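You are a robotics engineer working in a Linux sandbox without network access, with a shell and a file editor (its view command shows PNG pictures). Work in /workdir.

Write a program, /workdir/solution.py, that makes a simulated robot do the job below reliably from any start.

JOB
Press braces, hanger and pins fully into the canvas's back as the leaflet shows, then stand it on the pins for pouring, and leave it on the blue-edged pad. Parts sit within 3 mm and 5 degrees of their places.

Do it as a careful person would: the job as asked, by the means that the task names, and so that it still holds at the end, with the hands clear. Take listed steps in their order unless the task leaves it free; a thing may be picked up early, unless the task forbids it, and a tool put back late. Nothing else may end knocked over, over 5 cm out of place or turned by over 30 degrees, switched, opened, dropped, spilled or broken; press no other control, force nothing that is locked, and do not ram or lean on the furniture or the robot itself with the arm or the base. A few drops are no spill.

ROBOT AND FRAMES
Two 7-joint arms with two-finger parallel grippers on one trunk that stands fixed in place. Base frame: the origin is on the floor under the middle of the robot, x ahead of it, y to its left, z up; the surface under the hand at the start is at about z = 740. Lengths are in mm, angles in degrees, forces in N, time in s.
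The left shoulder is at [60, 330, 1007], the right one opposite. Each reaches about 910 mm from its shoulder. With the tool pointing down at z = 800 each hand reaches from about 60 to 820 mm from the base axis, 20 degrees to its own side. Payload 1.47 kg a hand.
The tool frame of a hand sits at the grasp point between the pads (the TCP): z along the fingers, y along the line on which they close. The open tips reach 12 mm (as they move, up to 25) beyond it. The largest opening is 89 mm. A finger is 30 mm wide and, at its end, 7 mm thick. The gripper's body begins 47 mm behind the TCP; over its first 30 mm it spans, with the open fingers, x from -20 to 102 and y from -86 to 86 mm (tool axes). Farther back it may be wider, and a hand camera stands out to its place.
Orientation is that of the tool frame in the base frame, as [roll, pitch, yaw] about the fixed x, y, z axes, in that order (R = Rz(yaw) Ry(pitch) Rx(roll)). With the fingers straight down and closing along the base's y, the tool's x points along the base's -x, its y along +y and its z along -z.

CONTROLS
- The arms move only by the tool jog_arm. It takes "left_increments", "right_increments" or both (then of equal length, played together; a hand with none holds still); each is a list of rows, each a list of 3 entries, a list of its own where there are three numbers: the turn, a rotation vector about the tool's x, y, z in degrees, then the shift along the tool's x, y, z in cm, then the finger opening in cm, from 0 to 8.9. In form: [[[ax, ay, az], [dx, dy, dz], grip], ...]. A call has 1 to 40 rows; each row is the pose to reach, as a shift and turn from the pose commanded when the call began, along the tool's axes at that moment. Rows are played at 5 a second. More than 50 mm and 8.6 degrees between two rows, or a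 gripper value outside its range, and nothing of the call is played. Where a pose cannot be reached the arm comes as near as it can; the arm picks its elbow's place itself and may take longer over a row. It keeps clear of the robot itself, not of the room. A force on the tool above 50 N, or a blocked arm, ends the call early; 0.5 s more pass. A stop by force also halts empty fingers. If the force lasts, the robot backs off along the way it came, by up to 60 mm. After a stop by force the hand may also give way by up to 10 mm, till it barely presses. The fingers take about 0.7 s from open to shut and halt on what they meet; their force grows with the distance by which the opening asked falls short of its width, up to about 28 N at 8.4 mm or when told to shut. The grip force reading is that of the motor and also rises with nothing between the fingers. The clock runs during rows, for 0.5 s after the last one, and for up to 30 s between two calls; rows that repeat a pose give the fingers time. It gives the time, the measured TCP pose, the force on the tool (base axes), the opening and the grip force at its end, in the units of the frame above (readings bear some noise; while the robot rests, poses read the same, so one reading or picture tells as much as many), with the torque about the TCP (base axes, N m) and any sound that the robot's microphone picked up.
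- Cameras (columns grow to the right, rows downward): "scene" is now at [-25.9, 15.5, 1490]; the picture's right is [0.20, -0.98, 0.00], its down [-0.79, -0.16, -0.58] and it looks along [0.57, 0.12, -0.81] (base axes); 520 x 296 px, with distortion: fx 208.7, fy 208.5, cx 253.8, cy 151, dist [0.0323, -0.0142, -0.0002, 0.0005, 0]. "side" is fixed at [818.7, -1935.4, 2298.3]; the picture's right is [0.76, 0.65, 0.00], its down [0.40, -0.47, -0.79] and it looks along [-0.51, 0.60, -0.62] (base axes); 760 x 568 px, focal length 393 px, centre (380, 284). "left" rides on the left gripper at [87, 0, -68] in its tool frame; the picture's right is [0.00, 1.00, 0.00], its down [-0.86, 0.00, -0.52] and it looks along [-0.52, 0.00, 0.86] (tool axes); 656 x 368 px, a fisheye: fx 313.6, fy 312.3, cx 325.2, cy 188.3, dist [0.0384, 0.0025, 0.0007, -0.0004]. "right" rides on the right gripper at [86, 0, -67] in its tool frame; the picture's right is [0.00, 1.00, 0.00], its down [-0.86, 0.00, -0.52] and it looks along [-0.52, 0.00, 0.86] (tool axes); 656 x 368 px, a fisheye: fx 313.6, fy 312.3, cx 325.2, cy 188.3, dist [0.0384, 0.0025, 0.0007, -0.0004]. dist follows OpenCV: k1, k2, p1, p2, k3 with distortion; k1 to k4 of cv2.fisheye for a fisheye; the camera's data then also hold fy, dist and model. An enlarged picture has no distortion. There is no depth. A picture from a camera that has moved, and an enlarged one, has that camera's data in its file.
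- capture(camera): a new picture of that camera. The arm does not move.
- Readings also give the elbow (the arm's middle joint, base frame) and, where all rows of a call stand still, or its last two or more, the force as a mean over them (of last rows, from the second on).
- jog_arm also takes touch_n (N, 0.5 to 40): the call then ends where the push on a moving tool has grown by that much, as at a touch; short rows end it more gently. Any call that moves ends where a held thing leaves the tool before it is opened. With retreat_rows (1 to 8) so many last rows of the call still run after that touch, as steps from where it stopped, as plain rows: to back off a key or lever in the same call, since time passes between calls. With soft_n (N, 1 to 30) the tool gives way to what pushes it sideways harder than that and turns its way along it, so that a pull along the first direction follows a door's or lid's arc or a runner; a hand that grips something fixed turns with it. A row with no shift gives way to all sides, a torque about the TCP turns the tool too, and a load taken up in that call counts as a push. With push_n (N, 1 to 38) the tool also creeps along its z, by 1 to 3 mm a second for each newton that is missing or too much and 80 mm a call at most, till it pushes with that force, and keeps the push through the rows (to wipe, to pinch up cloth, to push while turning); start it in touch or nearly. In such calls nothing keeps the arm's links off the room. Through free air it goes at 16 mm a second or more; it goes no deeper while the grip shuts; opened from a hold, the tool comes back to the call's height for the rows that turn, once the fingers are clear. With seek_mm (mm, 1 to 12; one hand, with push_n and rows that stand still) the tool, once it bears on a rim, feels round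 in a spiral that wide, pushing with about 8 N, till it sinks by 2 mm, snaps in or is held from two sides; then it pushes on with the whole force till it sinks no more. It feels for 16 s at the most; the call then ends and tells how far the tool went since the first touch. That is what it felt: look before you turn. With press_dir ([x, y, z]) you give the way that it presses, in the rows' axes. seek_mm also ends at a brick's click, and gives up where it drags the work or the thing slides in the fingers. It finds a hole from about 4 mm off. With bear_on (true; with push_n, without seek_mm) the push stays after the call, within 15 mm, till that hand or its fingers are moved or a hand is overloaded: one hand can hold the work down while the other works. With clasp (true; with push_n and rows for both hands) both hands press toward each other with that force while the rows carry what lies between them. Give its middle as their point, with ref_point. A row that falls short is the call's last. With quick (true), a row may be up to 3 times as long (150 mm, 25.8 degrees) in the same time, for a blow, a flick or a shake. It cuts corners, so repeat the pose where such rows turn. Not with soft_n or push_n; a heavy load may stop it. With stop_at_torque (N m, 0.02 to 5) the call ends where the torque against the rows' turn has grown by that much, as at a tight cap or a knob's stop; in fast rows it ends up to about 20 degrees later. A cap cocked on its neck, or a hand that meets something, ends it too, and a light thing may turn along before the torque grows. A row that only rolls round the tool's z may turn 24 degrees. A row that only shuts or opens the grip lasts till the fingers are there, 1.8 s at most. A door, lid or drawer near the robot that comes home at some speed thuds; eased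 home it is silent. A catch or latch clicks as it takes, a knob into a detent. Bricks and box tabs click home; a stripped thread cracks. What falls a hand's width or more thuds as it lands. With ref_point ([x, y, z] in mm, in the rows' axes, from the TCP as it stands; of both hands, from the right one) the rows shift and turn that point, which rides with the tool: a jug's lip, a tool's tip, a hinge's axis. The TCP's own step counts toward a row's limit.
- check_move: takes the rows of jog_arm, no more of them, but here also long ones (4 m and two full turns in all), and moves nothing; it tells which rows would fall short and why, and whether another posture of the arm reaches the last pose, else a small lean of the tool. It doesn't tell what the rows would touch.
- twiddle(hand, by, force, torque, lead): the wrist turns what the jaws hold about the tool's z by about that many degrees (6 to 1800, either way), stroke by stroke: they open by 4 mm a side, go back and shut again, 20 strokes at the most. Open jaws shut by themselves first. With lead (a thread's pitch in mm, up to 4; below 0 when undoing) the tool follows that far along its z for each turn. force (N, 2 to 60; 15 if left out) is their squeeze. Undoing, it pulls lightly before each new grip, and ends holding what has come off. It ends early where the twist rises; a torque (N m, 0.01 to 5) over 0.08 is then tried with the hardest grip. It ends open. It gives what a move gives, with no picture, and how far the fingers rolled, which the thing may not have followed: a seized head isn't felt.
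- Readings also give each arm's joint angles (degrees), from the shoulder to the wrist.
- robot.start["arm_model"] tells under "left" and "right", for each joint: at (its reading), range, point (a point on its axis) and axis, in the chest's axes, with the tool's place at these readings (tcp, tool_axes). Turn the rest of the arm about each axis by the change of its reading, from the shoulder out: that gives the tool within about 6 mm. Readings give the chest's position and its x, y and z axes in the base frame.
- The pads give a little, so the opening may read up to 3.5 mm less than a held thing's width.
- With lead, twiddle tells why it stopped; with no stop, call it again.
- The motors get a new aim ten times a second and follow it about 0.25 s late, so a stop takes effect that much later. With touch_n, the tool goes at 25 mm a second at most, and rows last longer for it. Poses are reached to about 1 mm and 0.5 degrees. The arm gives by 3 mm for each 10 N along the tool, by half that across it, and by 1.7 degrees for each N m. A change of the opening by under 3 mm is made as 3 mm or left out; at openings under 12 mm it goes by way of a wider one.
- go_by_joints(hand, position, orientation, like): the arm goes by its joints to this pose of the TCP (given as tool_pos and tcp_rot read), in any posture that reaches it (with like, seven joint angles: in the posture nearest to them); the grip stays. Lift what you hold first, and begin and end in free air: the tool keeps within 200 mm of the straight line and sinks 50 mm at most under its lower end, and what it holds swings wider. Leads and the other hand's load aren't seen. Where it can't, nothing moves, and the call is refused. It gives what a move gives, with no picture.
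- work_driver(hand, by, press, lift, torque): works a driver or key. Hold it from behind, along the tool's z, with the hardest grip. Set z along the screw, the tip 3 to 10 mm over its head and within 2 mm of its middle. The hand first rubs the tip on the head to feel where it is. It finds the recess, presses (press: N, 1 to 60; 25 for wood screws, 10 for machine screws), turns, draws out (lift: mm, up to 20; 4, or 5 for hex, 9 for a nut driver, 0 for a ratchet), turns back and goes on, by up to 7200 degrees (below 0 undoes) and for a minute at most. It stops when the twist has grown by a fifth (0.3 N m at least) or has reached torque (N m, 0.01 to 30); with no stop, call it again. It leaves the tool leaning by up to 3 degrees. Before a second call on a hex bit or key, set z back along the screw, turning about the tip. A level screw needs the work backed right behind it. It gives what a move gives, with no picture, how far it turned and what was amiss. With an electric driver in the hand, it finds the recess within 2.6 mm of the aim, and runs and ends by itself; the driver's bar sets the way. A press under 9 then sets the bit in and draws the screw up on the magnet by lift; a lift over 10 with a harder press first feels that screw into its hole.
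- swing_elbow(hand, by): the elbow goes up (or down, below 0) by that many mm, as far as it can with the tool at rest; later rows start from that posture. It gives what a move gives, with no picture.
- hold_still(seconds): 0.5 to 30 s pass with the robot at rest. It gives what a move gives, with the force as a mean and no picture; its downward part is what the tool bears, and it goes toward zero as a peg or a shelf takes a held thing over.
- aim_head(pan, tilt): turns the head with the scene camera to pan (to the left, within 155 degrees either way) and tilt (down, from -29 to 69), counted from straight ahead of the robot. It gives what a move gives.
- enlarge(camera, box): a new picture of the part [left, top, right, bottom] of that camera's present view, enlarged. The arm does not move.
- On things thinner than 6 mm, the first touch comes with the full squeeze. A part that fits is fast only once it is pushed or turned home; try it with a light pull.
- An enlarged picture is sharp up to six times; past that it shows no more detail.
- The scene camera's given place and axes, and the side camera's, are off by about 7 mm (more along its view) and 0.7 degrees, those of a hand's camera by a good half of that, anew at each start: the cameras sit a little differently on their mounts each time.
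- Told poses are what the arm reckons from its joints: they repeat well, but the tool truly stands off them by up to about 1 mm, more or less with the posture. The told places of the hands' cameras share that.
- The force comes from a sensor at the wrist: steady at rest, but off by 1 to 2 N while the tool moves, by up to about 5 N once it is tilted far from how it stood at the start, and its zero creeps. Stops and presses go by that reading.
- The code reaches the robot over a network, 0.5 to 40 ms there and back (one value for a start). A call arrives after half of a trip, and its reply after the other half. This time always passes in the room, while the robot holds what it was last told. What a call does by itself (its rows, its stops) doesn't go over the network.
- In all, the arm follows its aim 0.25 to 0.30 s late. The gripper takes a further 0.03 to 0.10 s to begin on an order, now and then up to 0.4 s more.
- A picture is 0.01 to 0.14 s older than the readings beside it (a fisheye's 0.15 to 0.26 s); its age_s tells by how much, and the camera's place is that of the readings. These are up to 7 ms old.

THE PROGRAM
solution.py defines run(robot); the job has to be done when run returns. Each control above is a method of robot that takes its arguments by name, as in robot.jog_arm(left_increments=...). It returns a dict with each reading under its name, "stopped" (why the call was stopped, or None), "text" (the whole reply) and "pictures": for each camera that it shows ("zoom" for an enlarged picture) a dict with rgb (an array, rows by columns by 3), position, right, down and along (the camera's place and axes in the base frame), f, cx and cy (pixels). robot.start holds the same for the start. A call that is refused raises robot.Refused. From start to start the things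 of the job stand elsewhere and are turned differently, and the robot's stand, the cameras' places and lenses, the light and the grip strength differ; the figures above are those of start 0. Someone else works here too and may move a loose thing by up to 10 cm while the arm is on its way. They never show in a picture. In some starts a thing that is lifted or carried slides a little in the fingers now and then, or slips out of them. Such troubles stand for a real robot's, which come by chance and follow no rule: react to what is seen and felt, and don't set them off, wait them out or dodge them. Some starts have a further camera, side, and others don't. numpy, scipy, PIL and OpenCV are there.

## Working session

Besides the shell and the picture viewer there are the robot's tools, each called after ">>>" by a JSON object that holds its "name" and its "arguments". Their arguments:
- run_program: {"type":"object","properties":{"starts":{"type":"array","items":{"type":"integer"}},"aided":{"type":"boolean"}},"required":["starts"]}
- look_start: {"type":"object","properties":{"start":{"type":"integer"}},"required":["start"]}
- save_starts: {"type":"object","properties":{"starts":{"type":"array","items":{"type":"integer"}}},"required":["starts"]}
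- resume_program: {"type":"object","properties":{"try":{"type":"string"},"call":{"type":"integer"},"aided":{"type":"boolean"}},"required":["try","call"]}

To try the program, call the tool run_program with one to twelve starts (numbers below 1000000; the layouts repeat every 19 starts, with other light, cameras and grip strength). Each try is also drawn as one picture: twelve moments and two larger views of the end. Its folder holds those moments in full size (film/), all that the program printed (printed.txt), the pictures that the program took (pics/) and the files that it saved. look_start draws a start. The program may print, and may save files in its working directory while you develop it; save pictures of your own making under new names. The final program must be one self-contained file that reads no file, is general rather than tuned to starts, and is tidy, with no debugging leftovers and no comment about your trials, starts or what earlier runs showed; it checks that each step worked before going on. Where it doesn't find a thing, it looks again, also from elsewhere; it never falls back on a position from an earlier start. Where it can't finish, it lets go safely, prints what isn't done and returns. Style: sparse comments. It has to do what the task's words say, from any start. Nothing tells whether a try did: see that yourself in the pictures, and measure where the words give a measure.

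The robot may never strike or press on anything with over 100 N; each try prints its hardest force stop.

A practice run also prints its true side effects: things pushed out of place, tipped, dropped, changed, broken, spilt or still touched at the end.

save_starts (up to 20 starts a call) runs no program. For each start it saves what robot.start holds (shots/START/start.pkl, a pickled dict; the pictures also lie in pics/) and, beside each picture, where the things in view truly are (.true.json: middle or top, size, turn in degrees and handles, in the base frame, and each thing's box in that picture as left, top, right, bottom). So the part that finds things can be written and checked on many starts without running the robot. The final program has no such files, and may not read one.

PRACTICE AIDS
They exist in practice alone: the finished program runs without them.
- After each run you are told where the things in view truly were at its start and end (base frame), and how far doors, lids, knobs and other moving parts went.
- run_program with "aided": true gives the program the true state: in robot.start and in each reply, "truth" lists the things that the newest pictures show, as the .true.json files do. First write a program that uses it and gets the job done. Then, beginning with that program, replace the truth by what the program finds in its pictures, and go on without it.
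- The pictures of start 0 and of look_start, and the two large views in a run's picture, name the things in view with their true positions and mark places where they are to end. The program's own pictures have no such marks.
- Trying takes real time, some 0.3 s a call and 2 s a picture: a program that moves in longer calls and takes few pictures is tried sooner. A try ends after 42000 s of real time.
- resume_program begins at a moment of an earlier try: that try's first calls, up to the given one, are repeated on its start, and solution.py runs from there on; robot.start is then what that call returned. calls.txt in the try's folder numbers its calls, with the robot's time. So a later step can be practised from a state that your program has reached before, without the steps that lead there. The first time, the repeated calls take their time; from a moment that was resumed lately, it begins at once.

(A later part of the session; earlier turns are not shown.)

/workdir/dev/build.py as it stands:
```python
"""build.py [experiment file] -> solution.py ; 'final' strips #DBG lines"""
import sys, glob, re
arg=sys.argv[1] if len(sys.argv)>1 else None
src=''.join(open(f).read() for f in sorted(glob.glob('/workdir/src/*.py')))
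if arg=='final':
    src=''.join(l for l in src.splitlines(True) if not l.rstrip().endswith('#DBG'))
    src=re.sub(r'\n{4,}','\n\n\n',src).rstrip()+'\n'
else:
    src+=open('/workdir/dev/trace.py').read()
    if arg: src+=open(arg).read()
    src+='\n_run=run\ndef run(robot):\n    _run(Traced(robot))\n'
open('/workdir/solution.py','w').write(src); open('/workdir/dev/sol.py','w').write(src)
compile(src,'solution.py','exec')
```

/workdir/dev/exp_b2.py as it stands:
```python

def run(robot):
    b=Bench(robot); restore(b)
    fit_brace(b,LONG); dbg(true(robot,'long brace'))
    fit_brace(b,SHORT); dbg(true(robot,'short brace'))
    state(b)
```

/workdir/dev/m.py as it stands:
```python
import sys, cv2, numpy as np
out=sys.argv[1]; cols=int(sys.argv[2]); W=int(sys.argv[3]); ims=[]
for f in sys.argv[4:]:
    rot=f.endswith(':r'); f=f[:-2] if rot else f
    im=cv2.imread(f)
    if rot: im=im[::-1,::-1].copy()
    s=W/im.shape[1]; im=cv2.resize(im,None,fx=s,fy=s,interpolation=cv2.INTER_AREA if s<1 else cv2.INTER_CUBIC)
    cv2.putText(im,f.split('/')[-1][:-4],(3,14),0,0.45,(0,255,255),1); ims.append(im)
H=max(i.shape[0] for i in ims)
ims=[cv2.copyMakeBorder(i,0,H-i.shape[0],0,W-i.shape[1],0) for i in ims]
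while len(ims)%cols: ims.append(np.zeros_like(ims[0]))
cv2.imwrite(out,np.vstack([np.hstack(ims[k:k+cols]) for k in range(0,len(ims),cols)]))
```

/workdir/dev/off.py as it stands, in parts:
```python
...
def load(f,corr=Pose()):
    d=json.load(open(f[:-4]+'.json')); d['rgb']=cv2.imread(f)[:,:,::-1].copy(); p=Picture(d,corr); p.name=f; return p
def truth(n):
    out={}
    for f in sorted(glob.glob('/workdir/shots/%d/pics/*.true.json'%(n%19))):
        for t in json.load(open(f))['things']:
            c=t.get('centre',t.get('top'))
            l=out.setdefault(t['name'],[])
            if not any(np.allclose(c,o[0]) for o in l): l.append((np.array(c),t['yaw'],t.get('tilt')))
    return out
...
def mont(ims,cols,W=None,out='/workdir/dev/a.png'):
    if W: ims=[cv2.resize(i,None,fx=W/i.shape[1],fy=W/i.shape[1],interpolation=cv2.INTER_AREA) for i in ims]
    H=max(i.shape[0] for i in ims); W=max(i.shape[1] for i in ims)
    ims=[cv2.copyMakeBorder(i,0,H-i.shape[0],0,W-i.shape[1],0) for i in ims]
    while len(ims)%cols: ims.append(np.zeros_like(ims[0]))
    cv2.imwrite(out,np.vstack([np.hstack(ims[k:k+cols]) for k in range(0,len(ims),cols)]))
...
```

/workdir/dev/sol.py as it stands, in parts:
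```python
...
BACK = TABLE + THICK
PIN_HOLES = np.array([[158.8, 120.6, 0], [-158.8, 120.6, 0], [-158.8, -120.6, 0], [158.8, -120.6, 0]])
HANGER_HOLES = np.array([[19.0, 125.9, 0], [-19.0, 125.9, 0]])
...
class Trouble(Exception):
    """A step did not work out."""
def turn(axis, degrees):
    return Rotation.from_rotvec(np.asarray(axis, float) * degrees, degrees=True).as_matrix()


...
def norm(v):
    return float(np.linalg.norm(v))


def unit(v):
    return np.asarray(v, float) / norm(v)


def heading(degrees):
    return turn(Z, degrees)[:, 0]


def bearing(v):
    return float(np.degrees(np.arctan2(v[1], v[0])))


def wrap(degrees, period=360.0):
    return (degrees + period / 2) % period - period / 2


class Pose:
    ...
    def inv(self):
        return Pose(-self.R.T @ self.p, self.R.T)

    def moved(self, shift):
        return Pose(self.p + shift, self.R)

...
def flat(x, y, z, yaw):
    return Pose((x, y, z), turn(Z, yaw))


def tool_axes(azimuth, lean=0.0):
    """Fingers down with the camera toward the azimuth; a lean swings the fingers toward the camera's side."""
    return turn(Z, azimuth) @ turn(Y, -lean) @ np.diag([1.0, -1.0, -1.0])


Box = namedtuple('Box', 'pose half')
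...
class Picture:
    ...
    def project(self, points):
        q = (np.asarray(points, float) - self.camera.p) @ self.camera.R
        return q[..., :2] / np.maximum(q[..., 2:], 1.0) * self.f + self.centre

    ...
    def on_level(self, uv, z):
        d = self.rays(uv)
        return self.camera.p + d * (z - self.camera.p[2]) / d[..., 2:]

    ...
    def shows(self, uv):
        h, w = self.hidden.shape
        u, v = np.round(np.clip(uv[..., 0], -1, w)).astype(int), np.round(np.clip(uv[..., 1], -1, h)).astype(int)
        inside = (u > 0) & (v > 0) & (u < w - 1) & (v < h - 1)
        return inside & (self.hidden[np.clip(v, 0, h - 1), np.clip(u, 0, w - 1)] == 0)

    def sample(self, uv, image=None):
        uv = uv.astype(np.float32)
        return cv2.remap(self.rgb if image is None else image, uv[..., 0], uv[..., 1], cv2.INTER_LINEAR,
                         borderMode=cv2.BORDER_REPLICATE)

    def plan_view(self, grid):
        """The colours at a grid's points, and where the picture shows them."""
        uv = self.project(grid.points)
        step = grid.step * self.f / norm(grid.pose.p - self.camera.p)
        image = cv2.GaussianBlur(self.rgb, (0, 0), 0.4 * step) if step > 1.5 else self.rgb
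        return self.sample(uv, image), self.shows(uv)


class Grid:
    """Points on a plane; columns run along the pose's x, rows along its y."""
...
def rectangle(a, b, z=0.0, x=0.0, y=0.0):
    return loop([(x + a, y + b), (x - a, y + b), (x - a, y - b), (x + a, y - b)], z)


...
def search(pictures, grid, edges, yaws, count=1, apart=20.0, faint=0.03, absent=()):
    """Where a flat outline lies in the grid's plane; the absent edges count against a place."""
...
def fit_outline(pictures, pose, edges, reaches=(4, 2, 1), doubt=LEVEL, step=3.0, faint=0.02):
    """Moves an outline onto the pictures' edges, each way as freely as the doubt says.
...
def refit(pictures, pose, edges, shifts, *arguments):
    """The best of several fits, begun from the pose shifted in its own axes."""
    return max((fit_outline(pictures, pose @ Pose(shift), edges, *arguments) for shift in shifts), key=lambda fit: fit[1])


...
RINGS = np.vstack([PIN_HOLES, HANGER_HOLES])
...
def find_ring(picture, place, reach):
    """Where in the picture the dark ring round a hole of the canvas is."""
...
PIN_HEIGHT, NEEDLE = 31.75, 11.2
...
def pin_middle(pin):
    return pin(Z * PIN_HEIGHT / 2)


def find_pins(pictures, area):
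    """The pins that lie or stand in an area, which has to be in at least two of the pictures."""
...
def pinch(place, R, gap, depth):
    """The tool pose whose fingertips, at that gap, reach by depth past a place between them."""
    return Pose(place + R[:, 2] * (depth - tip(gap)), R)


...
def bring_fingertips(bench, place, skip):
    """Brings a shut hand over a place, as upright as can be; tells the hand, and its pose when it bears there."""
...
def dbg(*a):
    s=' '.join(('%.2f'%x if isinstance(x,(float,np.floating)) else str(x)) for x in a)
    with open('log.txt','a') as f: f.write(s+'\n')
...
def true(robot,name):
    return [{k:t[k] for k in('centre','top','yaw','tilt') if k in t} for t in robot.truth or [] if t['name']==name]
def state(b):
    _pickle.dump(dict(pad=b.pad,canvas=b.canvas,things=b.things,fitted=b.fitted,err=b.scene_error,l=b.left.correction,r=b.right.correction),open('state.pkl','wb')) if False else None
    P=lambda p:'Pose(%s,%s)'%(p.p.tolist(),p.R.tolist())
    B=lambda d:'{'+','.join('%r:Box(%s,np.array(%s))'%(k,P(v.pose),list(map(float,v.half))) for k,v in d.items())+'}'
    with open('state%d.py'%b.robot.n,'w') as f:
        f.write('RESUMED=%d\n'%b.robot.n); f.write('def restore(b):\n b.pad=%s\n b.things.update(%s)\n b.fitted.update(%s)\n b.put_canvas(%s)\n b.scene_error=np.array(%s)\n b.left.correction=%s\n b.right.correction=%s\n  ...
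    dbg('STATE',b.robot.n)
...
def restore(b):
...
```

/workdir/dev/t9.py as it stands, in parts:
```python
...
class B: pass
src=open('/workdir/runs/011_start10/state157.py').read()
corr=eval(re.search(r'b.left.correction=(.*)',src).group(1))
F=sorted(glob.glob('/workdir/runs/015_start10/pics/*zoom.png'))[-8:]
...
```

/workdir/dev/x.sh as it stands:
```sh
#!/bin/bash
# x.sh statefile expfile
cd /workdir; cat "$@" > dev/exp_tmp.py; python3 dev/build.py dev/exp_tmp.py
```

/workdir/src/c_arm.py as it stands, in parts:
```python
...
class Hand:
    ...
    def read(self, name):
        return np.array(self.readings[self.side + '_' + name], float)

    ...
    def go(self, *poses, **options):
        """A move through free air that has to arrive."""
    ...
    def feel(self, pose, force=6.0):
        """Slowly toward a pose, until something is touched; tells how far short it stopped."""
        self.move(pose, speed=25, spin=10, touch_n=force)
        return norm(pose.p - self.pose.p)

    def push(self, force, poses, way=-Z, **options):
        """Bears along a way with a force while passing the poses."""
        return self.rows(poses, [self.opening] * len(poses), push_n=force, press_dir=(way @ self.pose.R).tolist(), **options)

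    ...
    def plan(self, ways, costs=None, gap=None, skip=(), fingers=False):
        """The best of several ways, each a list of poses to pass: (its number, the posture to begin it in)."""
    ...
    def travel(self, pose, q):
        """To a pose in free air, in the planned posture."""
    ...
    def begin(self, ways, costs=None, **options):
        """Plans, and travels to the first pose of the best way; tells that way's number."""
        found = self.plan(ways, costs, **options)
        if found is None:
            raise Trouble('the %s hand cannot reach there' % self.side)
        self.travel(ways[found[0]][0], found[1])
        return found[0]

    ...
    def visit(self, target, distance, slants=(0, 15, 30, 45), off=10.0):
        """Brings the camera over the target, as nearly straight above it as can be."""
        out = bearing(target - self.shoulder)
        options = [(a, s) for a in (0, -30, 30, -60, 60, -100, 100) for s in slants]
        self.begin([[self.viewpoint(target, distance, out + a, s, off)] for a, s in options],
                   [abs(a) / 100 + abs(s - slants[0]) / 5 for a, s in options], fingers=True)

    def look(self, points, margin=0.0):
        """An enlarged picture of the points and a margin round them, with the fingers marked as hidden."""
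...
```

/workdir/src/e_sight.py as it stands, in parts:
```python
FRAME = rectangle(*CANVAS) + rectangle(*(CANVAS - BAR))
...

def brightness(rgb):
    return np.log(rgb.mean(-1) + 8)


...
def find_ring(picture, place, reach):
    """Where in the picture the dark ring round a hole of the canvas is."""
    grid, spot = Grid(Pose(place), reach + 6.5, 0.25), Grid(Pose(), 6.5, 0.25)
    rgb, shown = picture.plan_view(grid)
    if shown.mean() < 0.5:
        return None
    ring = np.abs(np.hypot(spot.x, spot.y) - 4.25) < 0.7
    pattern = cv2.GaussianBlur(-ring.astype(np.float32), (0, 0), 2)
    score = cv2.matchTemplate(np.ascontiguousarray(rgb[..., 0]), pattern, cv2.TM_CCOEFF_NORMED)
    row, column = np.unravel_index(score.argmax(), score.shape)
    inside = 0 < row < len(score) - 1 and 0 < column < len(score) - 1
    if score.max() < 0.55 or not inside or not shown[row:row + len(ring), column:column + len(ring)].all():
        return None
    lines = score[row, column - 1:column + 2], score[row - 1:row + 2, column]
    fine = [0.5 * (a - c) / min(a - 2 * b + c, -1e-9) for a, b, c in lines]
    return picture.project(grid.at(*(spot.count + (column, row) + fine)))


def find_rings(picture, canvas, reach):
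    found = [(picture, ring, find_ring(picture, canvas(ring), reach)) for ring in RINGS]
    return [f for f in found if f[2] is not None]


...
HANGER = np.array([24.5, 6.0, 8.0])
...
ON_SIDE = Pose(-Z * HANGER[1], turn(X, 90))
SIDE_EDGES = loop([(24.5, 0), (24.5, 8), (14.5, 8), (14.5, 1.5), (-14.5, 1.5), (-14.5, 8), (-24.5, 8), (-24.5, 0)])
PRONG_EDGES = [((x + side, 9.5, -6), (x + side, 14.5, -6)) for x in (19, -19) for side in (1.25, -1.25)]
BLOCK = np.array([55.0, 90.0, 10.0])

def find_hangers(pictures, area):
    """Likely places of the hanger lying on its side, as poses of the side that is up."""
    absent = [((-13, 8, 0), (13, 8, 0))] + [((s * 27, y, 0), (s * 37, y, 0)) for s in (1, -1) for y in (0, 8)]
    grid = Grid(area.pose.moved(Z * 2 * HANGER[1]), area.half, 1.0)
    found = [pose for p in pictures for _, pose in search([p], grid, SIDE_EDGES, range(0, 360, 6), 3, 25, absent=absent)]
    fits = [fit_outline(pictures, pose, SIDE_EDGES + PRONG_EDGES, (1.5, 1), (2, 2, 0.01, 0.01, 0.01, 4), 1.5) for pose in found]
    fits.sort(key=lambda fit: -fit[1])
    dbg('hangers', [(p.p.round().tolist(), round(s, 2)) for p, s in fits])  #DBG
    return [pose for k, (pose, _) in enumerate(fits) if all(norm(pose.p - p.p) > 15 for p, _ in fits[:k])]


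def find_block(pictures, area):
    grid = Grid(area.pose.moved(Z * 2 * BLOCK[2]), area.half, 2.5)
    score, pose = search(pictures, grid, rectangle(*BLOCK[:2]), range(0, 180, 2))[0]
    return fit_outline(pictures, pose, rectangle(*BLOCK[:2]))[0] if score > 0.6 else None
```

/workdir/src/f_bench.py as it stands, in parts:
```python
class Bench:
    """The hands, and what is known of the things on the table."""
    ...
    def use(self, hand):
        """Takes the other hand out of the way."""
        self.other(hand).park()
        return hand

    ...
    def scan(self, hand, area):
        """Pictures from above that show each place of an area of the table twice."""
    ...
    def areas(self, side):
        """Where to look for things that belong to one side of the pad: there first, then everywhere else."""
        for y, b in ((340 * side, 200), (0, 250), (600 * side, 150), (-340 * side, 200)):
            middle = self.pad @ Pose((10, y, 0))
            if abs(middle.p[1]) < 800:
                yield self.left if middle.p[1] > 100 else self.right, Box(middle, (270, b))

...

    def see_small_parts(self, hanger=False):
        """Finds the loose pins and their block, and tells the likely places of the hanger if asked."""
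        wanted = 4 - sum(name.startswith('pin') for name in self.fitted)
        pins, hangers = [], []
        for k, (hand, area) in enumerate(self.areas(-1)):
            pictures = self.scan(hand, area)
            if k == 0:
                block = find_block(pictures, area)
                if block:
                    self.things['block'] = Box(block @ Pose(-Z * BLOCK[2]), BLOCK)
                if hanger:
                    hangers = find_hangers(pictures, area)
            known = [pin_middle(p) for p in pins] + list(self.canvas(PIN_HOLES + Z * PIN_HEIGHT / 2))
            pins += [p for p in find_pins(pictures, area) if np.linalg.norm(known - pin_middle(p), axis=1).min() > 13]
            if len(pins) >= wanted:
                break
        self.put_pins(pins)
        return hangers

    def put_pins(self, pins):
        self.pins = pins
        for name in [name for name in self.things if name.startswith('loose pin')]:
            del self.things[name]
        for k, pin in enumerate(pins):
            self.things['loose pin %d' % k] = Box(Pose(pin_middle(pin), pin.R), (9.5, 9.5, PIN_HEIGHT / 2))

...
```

View /workdir/dev/a.png

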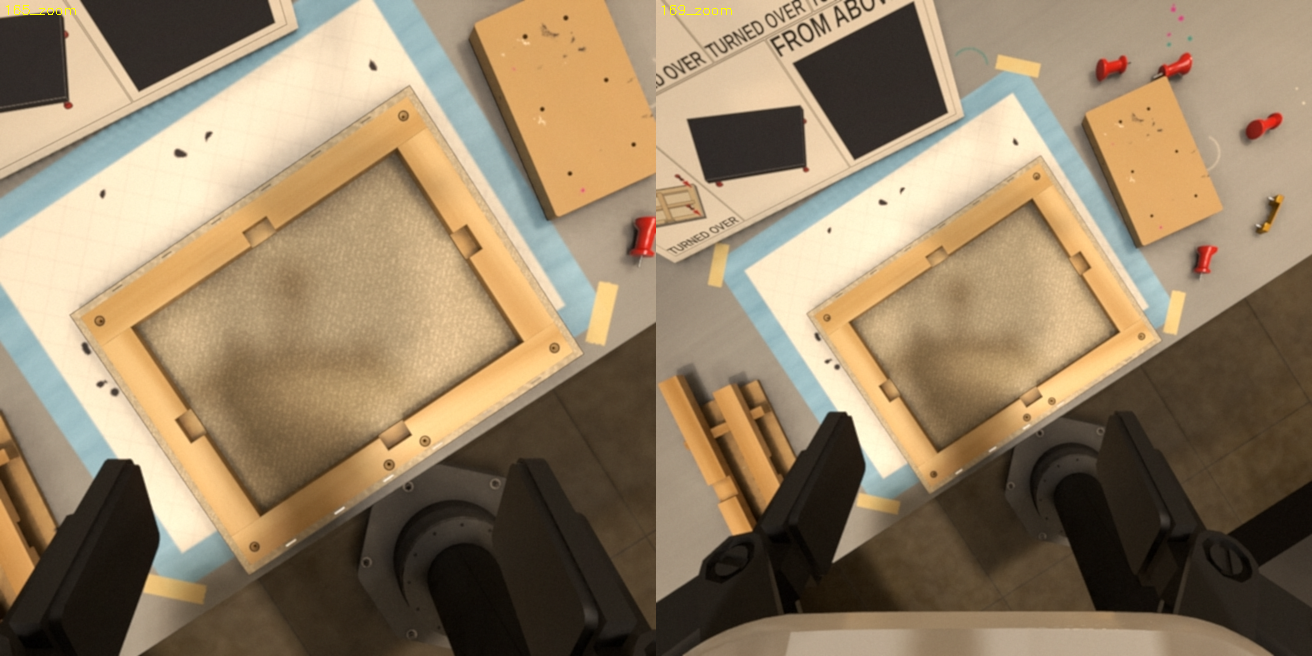

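```bash
cd /workdir && cat > dev/t10.py <<'E'
from off import *
import re
src=open('/workdir/runs/011_start10/state157.py').read()
corr=eval(re.search(r'b.left.correction=(.*)',src).group(1))
corr2=eval(re.search(r'b.right.correction=(.*)',src).group(1))
F=sorted(glob.glob('/workdir/runs/016_start10/pics/*zoom.png'))
tiles=[]
def tile(p,place):
    g=Grid(Pose(place),10,0.125); rgb,sh=p.plan_view(g)
    tiles.append(np.clip(rgb,0,255).astype(np.uint8)[:,:,::-1].copy()); return rgb,g
c=flat(634.6,-44.2,758,90.5)
for f in F[-3:-1]:
    p=load(f,corr)
    for r in RINGS: tile(p,c(r))
c=flat(692,12.6,758,-93.5)
for f in F[1:22]:
    p=load(f); 
    p=load(f,corr if json.load(open(f[:-4]+'.json')).get('camera','')!='right' and F.index(f)<9 else corr2)
    for r in RINGS:
        if norm(p.camera.p-c(r))<200 and p.shows(p.project(c(r))):
            uv=find_ring(p,c(r),6)
            if uv is None: continue
            rgb,g=tile(p,p.on_level(uv,758))
            rr=np.hypot(g.x,g.y); L=rgb[...,0]; bg=np.median(L[rr>7])
            print(f[-12:],np.round([L[np.abs(rr-x)<0.13].mean()/bg for x in np.arange(0.25,6.1,0.25)],2))
mont(tiles,6)
E
cd dev; python3 t10.py
```

```text
(no output)
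```

View /workdir/dev/a.png

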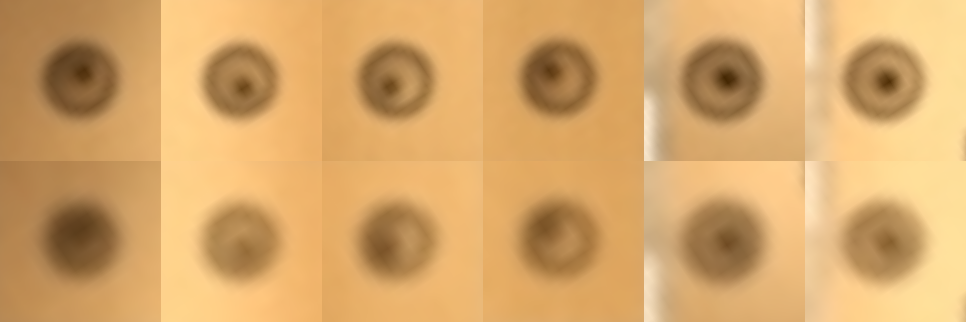

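```bash
cd /workdir && python3 - <<'E'
s=open('src/e_sight.py').read()
s=s.replace('''    ring = np.abs(np.hypot(spot.x, spot.y) - 4.25) < 0.7
    pattern = cv2.GaussianBlur(-ring.astype(np.float32), (0, 0), 2)
    score = cv2.matchTemplate(np.ascontiguousarray(rgb[..., 0]), pattern, cv2.TM_CCOEFF_NORMED)
''','''    radius, pixel = np.hypot(spot.x, spot.y), norm(place - picture.camera.p) / picture.f
    ring = np.where(radius < 3.55, np.clip(1.5 * pixel - 0.3, 0, 0.75), radius < 4.95)
    pattern = cv2.GaussianBlur(-ring.astype(np.float32), (0, 0), max(2, 3 * pixel))
    score = cv2.matchTemplate(np.ascontiguousarray(rgb[..., 0]), pattern, cv2.TM_CCOEFF_NORMED)
    RS.append((round(pixel, 2), round(float(score.max()), 2)))  #DBG
''')
s=s.replace("def brightness(rgb):","RS = []  #DBG\ndef brightness(rgb):")
open('src/e_sight.py','w').write(s)
E
python3 dev/build.py dev/exp_b2.py; cat > dev/t11.py <<'E'
from off import *
import pickle,re
for d in sorted(glob.glob('/workdir/runs/010_start*')):
    n=int(d.split('start')[1]); F=sorted(glob.glob(d+'/pics/*zoom.png')); cal=pickle.load(open(d+'/cal.pkl','rb')); L=Pose(cal[0],cal[1])
    c,yaw,_=truth(n)['pouring canvas'][0]
    p=load(F[1],L); canvas=fit_outline([p],flat(c[0],c[1],758,yaw),FRAME,(6,3),step=6)[0]
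    sol.RS.clear(); a=find_rings(p,canvas,7); find_rings(p,canvas@flat(0,0,0,180),7)
    print(n,len(a),sol.RS[0][0],[s for _,s in sol.RS[:6]],[s for _,s in sol.RS[10:]],np.round([norm(p.on_level(uv,BACK)-canvas(r)) for _,r,uv in a],1))
E
cd dev; python3 t11.py
```

```text
0 5 0.93 [0.92, 0.94, 0.44, 0.93, 0.91, 0.93] [0.19, 0.18] [0.2 0.4 0.3 0.2 0.1]
11 6 0.91 [0.93, 0.89, 0.87, 0.92, 0.87, 0.87] [0.1, 0.02] [0.3 0.6 0.6 0.2 0.5 0.5]
12 5 0.83 [0.9, 0.85, 0.92, 0.43, 0.83, 0.83] [0.2, 0.16] [0.2 0.1 0.5 0.1 0.1]
13 6 0.88 [0.94, 0.88, 0.95, 0.95, 0.88, 0.86] [0.26, 0.28] [0.4 0.6 0.3 0.5 0.4 0.3]
14 6 0.97 [0.88, 0.89, 0.87, 0.88, 0.81, 0.81] [0.22, 0.2] [0.4 0.1 0.2 0.4 0.2 0.2]
16 6 0.93 [0.9, 0.87, 0.94, 0.95, 0.86, 0.83] [0.2, 0.33] [0.3 0.6 0.6 0.5 0.6 0.6]
17 6 0.95 [0.94, 0.9, 0.89, 0.93, 0.9, 0.88] [0.12, 0.01] [0.2 0.4 0.5 0.1 0.3 0.3]
24 6 0.87 [0.95, 0.89, 0.95, 0.96, 0.89, 0.9] [0.23, 0.21] [0.1 0.  0.6 0.6 0.2 0.3]
4 5 0.82 [0.93, 0.88, 0.94, 0.55, 0.84, 0.85] [0.27, 0.17] [0.4 0.5 0.4 0.4 0.3]
6 6 0.97 [0.93, 0.93, 0.91, 0.91, 0.89, 0.89] [0.08, 0.09] [0.4 0.1 0.6 0.5 0.4 0.4]
7 5 0.92 [0.45, 0.85, 0.82, 0.88, 0.82, 0.81] [0.08, 0.1] [0.5 0.5 0.3 0.4 0.3]
8 6 0.97 [0.95, 0.91, 0.92, 0.92, 0.88, 0.89] [0.19, 0.12] [0.2 0.7 0.2 0.4 0.4 0.4]
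```

```bash
cd /workdir && sed -i 's/if score.max() < 0.55 or not inside/if score.max() < 0.6 or not inside/; /RS.append/d; /^RS = /d' src/e_sight.py && dev/x.sh runs/011_start10/state131.py dev/exp_b2.py; cat > dev/l.sh <<'E'
#!/bin/bash
# l.sh run-folder : non-move log lines;  l.sh folder pattern : matching move lines
d=$(ls -d /workdir/runs/$1*); for x in $d; do echo "== $x"; if [ -z "$2" ]; then grep -v '^  #' $x/log.txt | cut -c1-220; else grep -E "$2" $x/log.txt | sed 's/, .press_dir[^}]*//' | cut -c1-260; fi; done
E
chmod +x dev/l.sh
```

```text
(no output)
```

>>> {"name": "resume_program", "arguments": {"try": "011_start10", "call": 131, "aided": true}}

```text
start 10: the program ran to its end; ended at 313 s after 92 calls; force stops 0; side effects: none; picture: runs/017_start10/film.png
truly, at the start (base frame, mm): blue-edged pad top [705.0, -30.0, 740.0], turned -90.0 degrees; pouring canvas middle [692.0, 13.0, 749.0], turned -93.0 degrees; long brace middle [643.0, 341.0, 765.0], turned -8.0 degrees; short brace middle [635.0, 286.0, 765.0], turned -98.0 degrees; sawtooth hanger middle [559.0, -430.0, 746.0], turned -57.0 degrees; red push pin middle [821.0, -363.0, 750.0], turned -32.0 degrees; red push pin middle [655.0, -488.0, 750.0], turned -24.0 degrees; red push pin middle [779.0, -418.0, 750.0], turned -5.0 degrees; red push pin middle [549.0, -325.0, 750.0], turned -151.0 degrees; pin block middle [692.0, -334.0, 750.0], turned -99.0 degrees; brace rest middle [639.0, 313.0, 750.0], turned -98.0 degrees
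truly, at the end (base frame, mm): blue-edged pad top [705.0, -30.0, 740.0], turned -90.0 degrees; pouring canvas middle [641.0, -48.0, 749.0], turned 91.0 degrees; long brace middle [641.0, -48.0, 753.0], turned 91.0 degrees; short brace middle [641.0, -48.0, 753.0], turned 91.0 degrees; sawtooth hanger middle [559.0, -430.0, 746.0], turned -57.0 degrees; red push pin middle [821.0, -363.0, 750.0], turned -32.0 degrees; red push pin middle [655.0, -488.0, 750.0], turned -24.0 degrees; red push pin middle [779.0, -418.0, 750.0], turned -5.0 degrees; red push pin middle [549.0, -325.0, 750.0], turned -151.0 degrees; pin block middle [692.0, -334.0, 750.0], turned -99.0 degrees; leaflet middle [996.0, 27.0, 873.0], turned -97.0 degrees; brace rest middle [639.0, 313.0, 750.0], turned -98.0 degrees
```

```bash
cd /workdir && dev/l.sh 017; dev/l.sh 017 push_n
```

```text
== /workdir/runs/017_start10
canvas 0.83 <[634.8 -44.2 758. ] [-0.  -0.  90.5]> [6, 4]
   -> <[634.3 -44.2 758. ] [-0.  -0.  90.5]> [{'centre': [635.0, -44.0, 749.0], 'yaw': 91.0, 'tilt': 0}]
long brace [(np.float64(0.82), [642.0, 341.0, 769.0]), (np.float64(0.0), [711.0, 203.0, 774.0]), (np.float64(0.0), [685.0, 203.0, 776.0]), (np.float64(0.0), [748.0, 204.0, 778.0]), (np.float64(0.0), [704.0, 177.0, 771.0]
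   -> <[642.2 341.3 768.7] [  0.    0.  171.8]> [{'centre': [643.0, 341.0, 765.0], 'yaw': -8.0, 'tilt': 0}]
pick <[642.2 341.3 768.7] [-0.  -0.  -8.2]> <[642.5 341.7 769.6] [ 0.  -0.1 -8.2]> 0.92
held <[-83.6  -0.5  16.9] [180.   -0.4   0.3]> 0.96
check canvas <[634.6 -44.1 758. ] [ 0.   0.  90.5]> 0.58
lay 1.25 [ 0.05  0.04 -0.03]
canvas 0.81 <[635.1 -44.7 758. ] [-0.  -0.  90.8]> [6, 4]
   -> <[634.7 -44.7 758. ] [-0.  -0.  90.8]> [{'centre': [635.0, -45.0, 749.0], 'yaw': 91.0, 'tilt': 0}]
press long brace [28.  0.  0.] 1.73 0.53 1
[{'centre': [638.0, -46.0, 753.0], 'yaw': 91.0, 'tilt': 0}]
canvas 0.80 <[637.4 -46.1 758. ] [-0.  -0.  90.8]> [6, 4]
   -> <[637.  -46.1 758. ] [-0.  -0.  90.8]> [{'centre': [638.0, -46.0, 749.0], 'yaw': 91.0, 'tilt': 0}]
short brace [(np.float64(0.86), [634.0, 286.0, 768.0]), (np.float64(0.0), [608.0, 289.0, 767.0]), (np.float64(0.0), [746.0, 205.0, 783.0]), (np.float64(0.0), [767.0, 203.0, 777.0]), (np.float64(0.09), [745.0, 122.0, 762.
   -> <[634.1 285.7 768.3] [ -0.   -0.  171.8]> [{'centre': [635.0, 286.0, 765.0], 'yaw': -98.0, 'tilt': 0}]
pick <[634.1 285.7 768.3] [ 0.   0.  -8.2]> <[634.7 285.9 770. ] [ 0.  -0.  -8.3]> 0.96
held <[-44.2  -0.1  16.3] [180.   -0.1   0.1]> 0.95
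check canvas <[637.6 -46.3 758. ] [-0.  -0.  90.7]> 0.91
lay 4.43 [0.   0.03 0.02]
wiggled 0.54 [ 0.01 -0.11  0.11]
canvas 0.79 <[638.8 -46.4 758. ] [-0.  -0.  90.8]> [6, 4]
   -> <[638.4 -46.4 758. ] [-0.  -0.  90.8]> [{'centre': [639.0, -46.0, 749.0], 'yaw': 91.0, 'tilt': 0}]
press short brace [0. 0. 0.] 1.63 0.43 1
[{'centre': [641.0, -48.0, 753.0], 'yaw': 91.0, 'tilt': 0}]
STATE 223
== /workdir/runs/017_start10
  #160 211s jog l [634.5, 38.5, 776.2] [-180.0, -0.3, 91.0] F [-3.0, 1.9, 8.7] g 24.80 q [40, 48, -18, 80, 16, 54, 109] {'push_n': 8}  
  #161 213s jog l [633.3, 39.0, 776.2] [-180.0, -0.4, 91.2] F [0.9, -0.1, 1.4] g 24.80 q [40, 48, -18, 80, 16, 54, 110] {'push_n': 1}  
  #175 233s jog l [638.7, -18.7, 782.0] [179.8, -0.4, -31.1] F [-11.4, 7.3, 38.0] g 0.00 q [30, 53, 1, 68, -1, 58, 0] {'push_n': 38}  heard: snap
  #176 235s jog l [636.2, -17.7, 782.4] [-179.9, -0.3, -31.1] F [2.3, -1.3, 3.2] g 0.00 q [30, 52, 1, 70, -1, 58, 0] {'push_n': 3}  
  #204 283s jog l [594.7, -48.2, 774.6] [-179.7, 0.3, -178.9] F [-0.1, -1.3, 4.2] g 24.80 q [12, 55, 35, 76, -33, 59, -127] {'push_n': 5}  
  #205 285s jog l [594.8, -48.2, 774.5] [-179.6, 0.3, -178.9] F [-1.1, -0.4, 8.3] g 24.80 q [12, 55, 35, 76, -33, 59, -127] {'push_n': 8}  
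  #206 286s jog l [594.3, -46.8, 775.2] [-179.9, 0.0, -179.1] F [0.1, -0.2, 1.4] g 24.80 q [12, 55, 35, 76, -33, 59, -127] {'push_n': 1}  
  #220 307s jog l [643.3, -49.3, 782.2] [179.8, -0.3, -33.1] F [-11.8, 8.3, 38.9] g 0.00 q [33, 59, 0, 58, 0, 63, 0] {'push_n': 38}  heard: snap
  #221 310s jog l [640.0, -47.4, 782.3] [179.9, -0.3, -33.2] F [2.1, -1.2, 3.2] g 0.00 q [33, 58, 0, 60, 0, 62, 0] {'push_n': 3}  
```

```bash
cd /workdir && python3 dev/m.py dev/a.png 3 440 $(ls runs/009_start10/pics/*zoom.png | tail -9 | head -3) $(ls runs/009_start5/pics/*zoom.png | tail -9 | head -3)
```

```text
(no output)
```

View /workdir/dev/a.png

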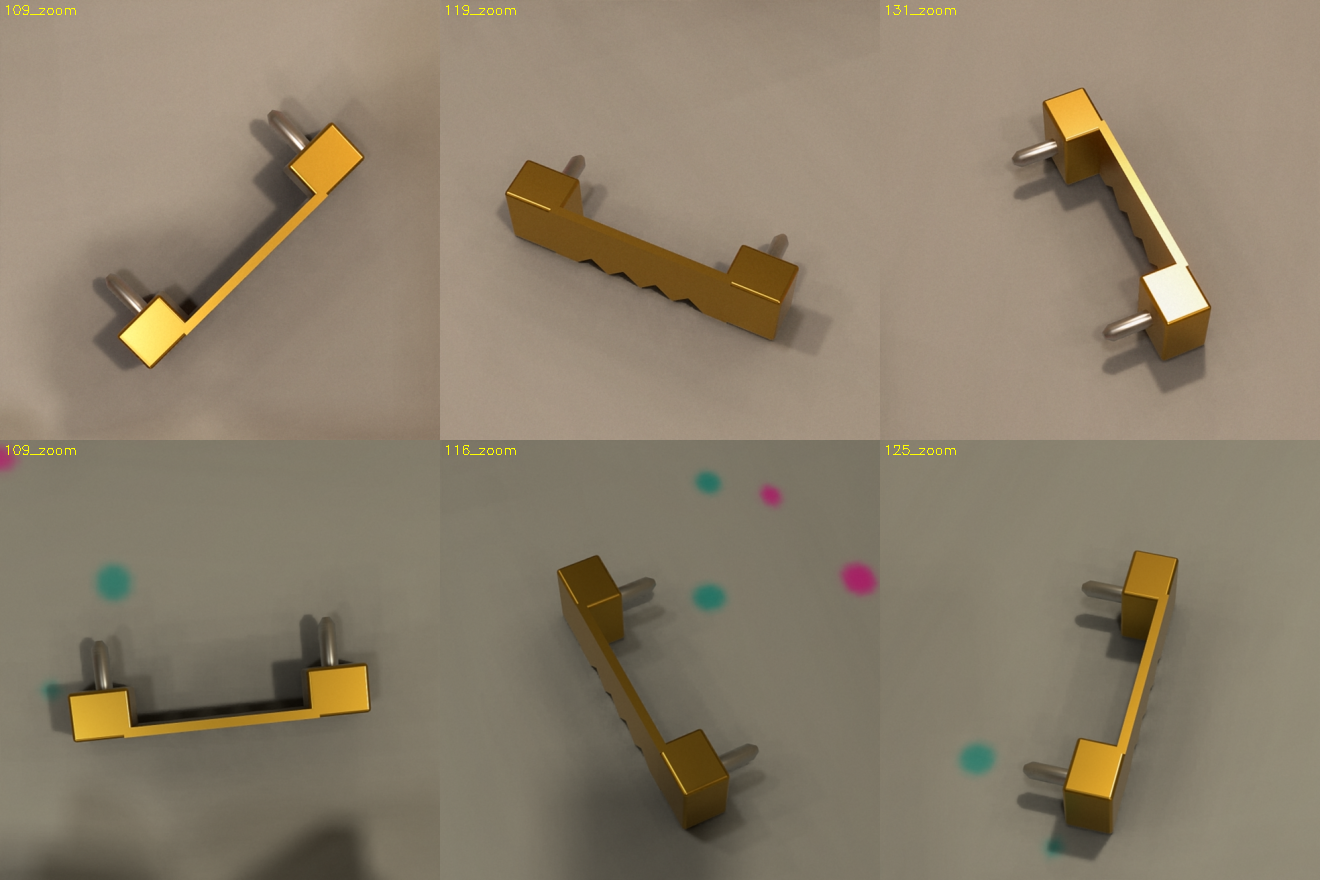

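```bash
cd /workdir/dev && cat > t12.py <<'E'
from off import *
for n in range(19):
    T=truth(n); sh=np.array([60,-330,0]); shl=np.array([60,330,0])
    c,yaw,tilt=T['sawtooth hanger'][0]; d=(c-sh)[:2]
    b,by,_=T['pin block'][0]; B=flat(*b,by); 
    pad=T['blue-edged pad'][0][0]
    q=B.inv()(c)
    print(n,'pad',pad[:2],'H',c[:2],'r',round(norm(d)),'axis-radial',round(wrap(yaw-bearing(d),180)),'tilt',tilt,'in block',q[:2].round(),round(wrap(yaw-by,180)),'pins r',[round(norm((p-sh)[:2])) for p,_,_ in T['red push pin']],'nearest pin',round(min(norm(p-c) for p,_,_ in T['red push pin'])))
E
python3 t12.py
```

```text
0 pad [555. 170.] H [ 658. -286.] r 600 axis-radial 69 tilt 90 in block [133. 127.] -10 pins r [424, 618, 576, 435] nearest pin 74
1 pad [505. 120.] H [ 444. -145.] r 426 axis-radial 60 tilt 90 in block [  16. -161.] 3 pins r [284, 346, 674, 453] nearest pin 81
2 pad [505.  20.] H [ 634. -292.] r 575 axis-radial 57 tilt 90 in block [ -3. 154.] -29 pins r [533, 283, 478, 393] nearest pin 96
3 pad [655. -30.] H [ 534. -286.] r 476 axis-radial 49 tilt 90 in block [-59. -96.] -36 pins r [629, 699, 438, 482] nearest pin 65
4 pad [655. 120.] H [ 487. -200.] r 446 axis-radial -1 tilt 90 in block [  41. -138.] -74 pins r [697, 537, 746, 448] nearest pin 96
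5 pad [655. 170.] H [ 738. -289.] r 679 axis-radial -83 tilt 90 in block [144. 108.] 10 pins r [498, 742, 531, 566] nearest pin 122
6 pad [705.  70.] H [ 810. -212.] r 759 axis-radial -51 tilt 90 in block [-29. 132.] 51 pins r [468, 614, 533, 519] nearest pin 168
7 pad [655. -30.] H [ 683. -508.] r 648 axis-radial -27 tilt 90 in block [179. 135.] 47 pins r [469, 588, 708, 602] nearest pin 120
8 pad [605. 170.] H [ 629. -116.] r 608 axis-radial -59 tilt 90 in block [-34. 138.] 53 pins r [688, 548, 425, 365] nearest pin 91
9 pad [505.  20.] H [ 340. -419.] r 294 axis-radial 17 tilt 90 in block [ 124. -140.] 89 pins r [530, 569, 309, 374] nearest pin 81
10 pad [705. -30.] H [ 559. -430.] r 509 axis-radial -46 tilt 90 in block [ 116. -116.] 42 pins r [762, 616, 724, 489] nearest pin 106
11 pad [505. 120.] H [ 338. -288.] r 281 axis-radial 17 tilt 90 in block [  93. -142.] -64 pins r [345, 485, 488, 465] nearest pin 64
12 pad [605.  20.] H [ 467. -253.] r 414 axis-radial -81 tilt 90 in block [ -58. -120.] 34 pins r [406, 601, 365, 479] nearest pin 62
13 pad [605. 120.] H [ 712. -190.] r 667 axis-radial 74 tilt 90 in block [ 32. 120.] -9 pins r [416, 609, 400, 555] nearest pin 115
14 pad [505. 120.] H [ 321. -138.] r 324 axis-radial -35 tilt 90 in block [ -23. -209.] -75 pins r [613, 300, 544, 508] nearest pin 80
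15 pad [555. -30.] H [ 575. -391.] r 519 axis-radial -82 tilt 90 in block [ 90. 132.] 2 pins r [430, 615, 318, 362] nearest pin 124
16 pad [555.  20.] H [ 776. -264.] r 719 axis-radial -8 tilt 90 in block [-31. 246.] 87 pins r [498, 379, 342, 597] nearest pin 127
17 pad [605. 120.] H [ 785. -250.] r 729 axis-radial -73 tilt 90 in block [ 55. 205.] 23 pins r [390, 396, 530, 403] nearest pin 199
18 pad [505.  20.] H [ 666. -235.] r 613 axis-radial -52 tilt 90 in block [-60. 186.] 47 pins r [307, 477, 455, 306] nearest pin 197
```

```bash
cd /workdir && cat > src/i_hanger.py <<'E'
HANGER_SEAT = flat(0, HANGER_HOLES[0, 1], HANGER[2], 180)
LENGTH, WIDTH = 2 * HANGER[:2]


def see_hanger(bench):
    """Finds the hanger where it lies on its side; tells the pose of the side that is up."""
    bench.things.pop('loose hanger', None)
    for hand, area, pictures in bench.see_small_parts():
        for guess in find_hangers(pictures, area)[:2]:
            hand.visit(guess.p, 170, off=6)
            picture = hand.look(guess.p, 55)
            _, side = search([picture], Grid(Pose(guess.p), 50, 0.6), SIDE_EDGES, range(0, 360, 3), absent=NOT_HANGER)[0]
            side, share = fit_outline([picture], side, SIDE_EDGES + PRONG_EDGES, (1.5, 0.8), (2, 2, 0.01, 0.01, 0.01, 4), 1)
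            dbg('hanger', guess, side, share, true(bench.robot, 'sawtooth hanger'))  #DBG
            if share > 0.55:
                bench.things['loose hanger'] = Box(side @ Pose((0, 8, -6)), np.array([24.5, 8, 6]))
                return side
    raise Trouble('the hanger was not found')


def end_grip(azimuth, lean, roll, offset):
    """A grip on the two ends of the lying hanger, in the frame of its upper side."""
    rise = 1.2 + (15 - abs(offset)) * np.sin(np.radians(abs(lean))) + 0.55 * abs(roll)
    R = tool_axes(azimuth, lean) @ turn(X, roll)
    return pinch(np.array([0, 4, rise - WIDTH]), R, LENGTH, 0) @ Pose((offset, 0, 0))


def take_hanger(bench, hand, side, grip):
    """Grips the hanger by its ends, starting from above the grip; tells its pose in the hand."""
    hand.grip(LENGTH + 11)
    picture = hand.look(side((0, 4, -6)), 40)
    seen, share = fit_outline([picture], side, SIDE_EDGES + PRONG_EDGES, (2, 1), (2, 2, 0.01, 0.01, 0.01, 4), 1)
    dbg('take hanger', seen, share)  #DBG
    if share < 0.4:
        raise Trouble('the hanger is not where it was')
    pose = side @ grip
    hand.go(pose.moved(16 * Z))
    if hand.feel(pose, 5) > 2.5:
        raise Trouble('the fingers met something over the hanger')
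    if abs(hand.grip(0, slowly=True) - LENGTH) > 3.5:
        raise Trouble('the hanger was missed')
    del bench.things['loose hanger']
    held = hand.pose.inv() @ side @ ON_SIDE
    held.p[1] = 0
    hand.go(hand.pose.moved(40 * Z), speed=100)
    return held


def pick_hanger(bench):
    """Takes the hanger in the upright right hand; tells its pose there."""
    hand = bench.right
    side = see_hanger(bench)
    grips = [(end_grip(azimuth, 0, 0, offset), abs(offset) / 8 + (azimuth < 0) * CAMSIDE) for azimuth in (90, -90) for offset in (0, 8, -8)]
    grip = grips[bench.use(hand).begin([[(side @ g).moved(40 * Z), side @ g] for g, _ in grips], [c for _, c in grips],
                                       gap=LENGTH + 11, skip=['loose hanger'])][0]
    return take_hanger(bench, hand, side, grip)


def hanger_outline(pictures, pose, doubt):
    """Fits the hanger's back, and the end that faces the camera."""
    a, b, c = HANGER - 0.1
    x = a * np.sign(pose.inv()(pictures[0].camera.p)[0])
    end = [(x, b, 0), (x, b, -c), (x, -b, -c), (x, -b, 0)]
    shifts = [(dx, dy, 0) for dx in (0, 3, -3) for dy in (0, 2, -2)]
    return refit(pictures, pose, rectangle(a, b) + list(zip(end, end[1:])), shifts, (2, 1, 0.5), doubt, 0.8)


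def toothed(picture, hanger):
    """Above zero if the teeth are on the side that the hanger's y points to."""
    x = np.arange(-11.4, 11.5, 0.2)
    wave = np.exp(2j * np.pi * x / 5.7)
    swings = []
    for side in (1, -1):
        points = np.stack(np.broadcast_arrays(x, side * np.array([[4.6], [5.0], [5.4]]), 0), -1)
        rgb = np.log(picture.sample(picture.project(hanger(points))) + 12).mean(0)
        swings.append(norm(np.abs(wave @ (rgb - rgb.mean(0)))) / len(x))
    dbg('teeth', swings)  #DBG
    return swings[0] - swings[1]


def hand_over(bench, held):
    """The left hand takes the hanger from the right one, from behind; tells its pose in the left hand."""
    left, right = bench.left, bench.right
    grip = pinch(np.array([6.0, 0, 0]), tool_axes(180), WIDTH, 6.5)
    for roll, yaw in [(r, y) for y in (0, 25, -25, 50, -50) for r in (45, 60, 30)]:
        hanger = Pose(bench.canvas.p + 75 * Z, turn(Z, 180 + yaw) @ turn(X, roll))
        give, take = hanger @ held.inv(), hanger @ grip
        ways = [[pose @ Pose(-Z * back) for back in (90, 0)] for pose in (give, take)]
        plans = [hand.plan([way], gap=70, fingers=True) for hand, way in zip((right, left), ways)]
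        if all(plans):
            break
    else:
        raise Trouble('the hands cannot meet')
    dbg('hand over', roll, yaw, plans)  #DBG
    right.travel(ways[0][0], plans[0][1])
    left.travel(ways[1][0], plans[1][1])
    left.grip(WIDTH + 14)
    right.go(give)
    if not right.holding:
        raise Trouble('the hanger slipped out of the fingers')
    hanger, pictures = right.pose @ held, []
    for back in (60, 25):
        left.go(hanger @ grip @ Pose(-Z * back))
        pictures.append(left.look(hanger.p, 34))
    seen, share = hanger_outline(pictures, hanger, (2, 2, 2, 2, 1, 1))
    teeth = sum(toothed(picture, seen) for picture in pictures)
    dbg('offered', hanger, seen, share, true(bench.robot, 'sawtooth hanger'))  #DBG
    if share < 0.45:
        raise Trouble('the hanger has shifted in the fingers')
    left.go(seen @ grip @ Pose(-Z * 14))
    if left.feel(seen @ grip, 4) > 2.5 or abs(left.grip(0, slowly=True) - WIDTH) > 3:
        raise Trouble('the hanger was not handed over')
    held = left.pose.inv() @ seen @ flat(0, 0, 0, 180 * (teeth < 0))
    right.grip(LENGTH + 14)
    right.go(right.pose @ Pose(-Z * 90), speed=100)
    return held


E
python3 - <<'E'
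s=open('/workdir/src/e_sight.py').read()
s=s.replace('''    absent = [((-13, 8, 0), (13, 8, 0))] + [((s * 27, y, 0), (s * 37, y, 0)) for s in (1, -1) for y in (0, 8)]
''','').replace("25, absent=absent)]","25, absent=NOT_HANGER)]")
s=s.replace('''BLOCK = np.array''','''NOT_HANGER = [((-13, 8, 0), (13, 8, 0))] + [((s * 27, y, 0), (s * 37, y, 0)) for s in (1, -1) for y in (0, 8)]
BLOCK = np.array''')
open('/workdir/src/e_sight.py','w').write(s)
s=open('/workdir/src/f_bench.py').read()
a=s.index("    def see_small_parts"); b=s.index("    def put_pins")
s=s[:a]+'''    def see_small_parts(self):
        """Looks over one area after another, notes the loose pins and their block, and yields the pictures."""
        self.put_pins([])
        for k, (hand, area) in enumerate(self.areas(-1)):
            pictures = self.scan(hand, area)
            block = find_block(pictures, area) if k == 0 else None
            if block:
                self.things['block'] = Box(block @ Pose(-Z * BLOCK[2]), BLOCK)
            known = [pin_middle(p) for p in self.pins] + list(self.canvas(PIN_HOLES + Z * PIN_HEIGHT / 2))
            found = [p for p in find_pins(pictures, area) if np.linalg.norm(known - pin_middle(p), axis=1).min() > 13]
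            self.put_pins(self.pins + found)
            yield hand, area, pictures

'''+s[b:]
open('/workdir/src/f_bench.py','w').write(s)
E
cat > dev/exp_h.py <<'E'
CAMSIDE=5
def run(robot):
    b=Bench(robot); restore(b)
    # press tests on the far bar
    L=b.left
    hand,pose=bring_fingertips(b,b.canvas((0,-120,0)),['canvas'])
    hand.grip(0)
    out=heading(bearing(pose.p-hand.shoulder))
    for kw in (dict(soft_n=2),dict(way=unit(-Z-0.5*out)),dict(way=unit(-Z-0.3*out))):
        hand.go(pose.moved(8*Z)); hand.feel(pose.moved(-3*Z),4); p0=hand.pose
        try: hand.push(38,[hand.pose]*14,**kw)
        except Exception as e: dbg(e)
        dbg(kw,hand.pose.p-p0.p,hand.force,hand.read('torque'),out)
        hand.go(pose.moved(8*Z))
    hand.go(pose.moved(40*Z))
    held=pick_hanger(b); dbg('held',held); state(b)
    held=hand_over(b,held); dbg('held',held.p.tolist(),held.R.tolist())
    pic=L.look((L.pose@held).p,34)
    seen,share=hanger_outline([pic],L.pose@held,(2,0.5,2,0.5,2,0.5)); dbg(L.pose.inv()@seen,share,toothed(pic,seen))
    state(b)
E
dev/x.sh runs/017_start10/state223.py dev/exp_h.py; tail -1 runs/017_start10/calls.txt
```

```text
223 312.6 s jog_arm
```

>>> {"name": "resume_program", "arguments": {"try": "017_start10", "call": 223, "aided": true}}

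```text
start 10: the program ran to its end; ended at 415 s after 73 calls; force stops 0; side effects: pour hanger is still touched; picture: runs/018_start10/film.png
truly, at the start (base frame, mm): blue-edged pad top [705.0, -30.0, 740.0], turned -90.0 degrees; pouring canvas middle [692.0, 13.0, 749.0], turned -93.0 degrees; long brace middle [643.0, 341.0, 765.0], turned -8.0 degrees; short brace middle [635.0, 286.0, 765.0], turned -98.0 degrees; sawtooth hanger middle [559.0, -430.0, 746.0], turned -57.0 degrees; red push pin middle [821.0, -363.0, 750.0], turned -32.0 degrees; red push pin middle [655.0, -488.0, 750.0], turned -24.0 degrees; red push pin middle [779.0, -418.0, 750.0], turned -5.0 degrees; red push pin middle [549.0, -325.0, 750.0], turned -151.0 degrees; pin block middle [692.0, -334.0, 750.0], turned -99.0 degrees; brace rest middle [639.0, 313.0, 750.0], turned -98.0 degrees
truly, at the end (base frame, mm): blue-edged pad top [705.0, -30.0, 740.0], turned -90.0 degrees; pouring canvas middle [643.0, -49.0, 749.0], turned 91.0 degrees; long brace middle [643.0, -49.0, 753.0], turned 91.0 degrees; short brace middle [643.0, -49.0, 753.0], turned 91.0 degrees; sawtooth hanger middle [638.0, -52.0, 827.0], turned 180.0 degrees; red push pin middle [821.0, -363.0, 750.0], turned -32.0 degrees; red push pin middle [655.0, -488.0, 750.0], turned -24.0 degrees; red push pin middle [779.0, -418.0, 750.0], turned -5.0 degrees; red push pin middle [549.0, -325.0, 750.0], turned -151.0 degrees; pin block middle [692.0, -334.0, 750.0], turned -99.0 degrees; leaflet middle [996.0, 27.0, 873.0], turned -97.0 degrees; brace rest middle [639.0, 313.0, 750.0], turned -98.0 degrees
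```

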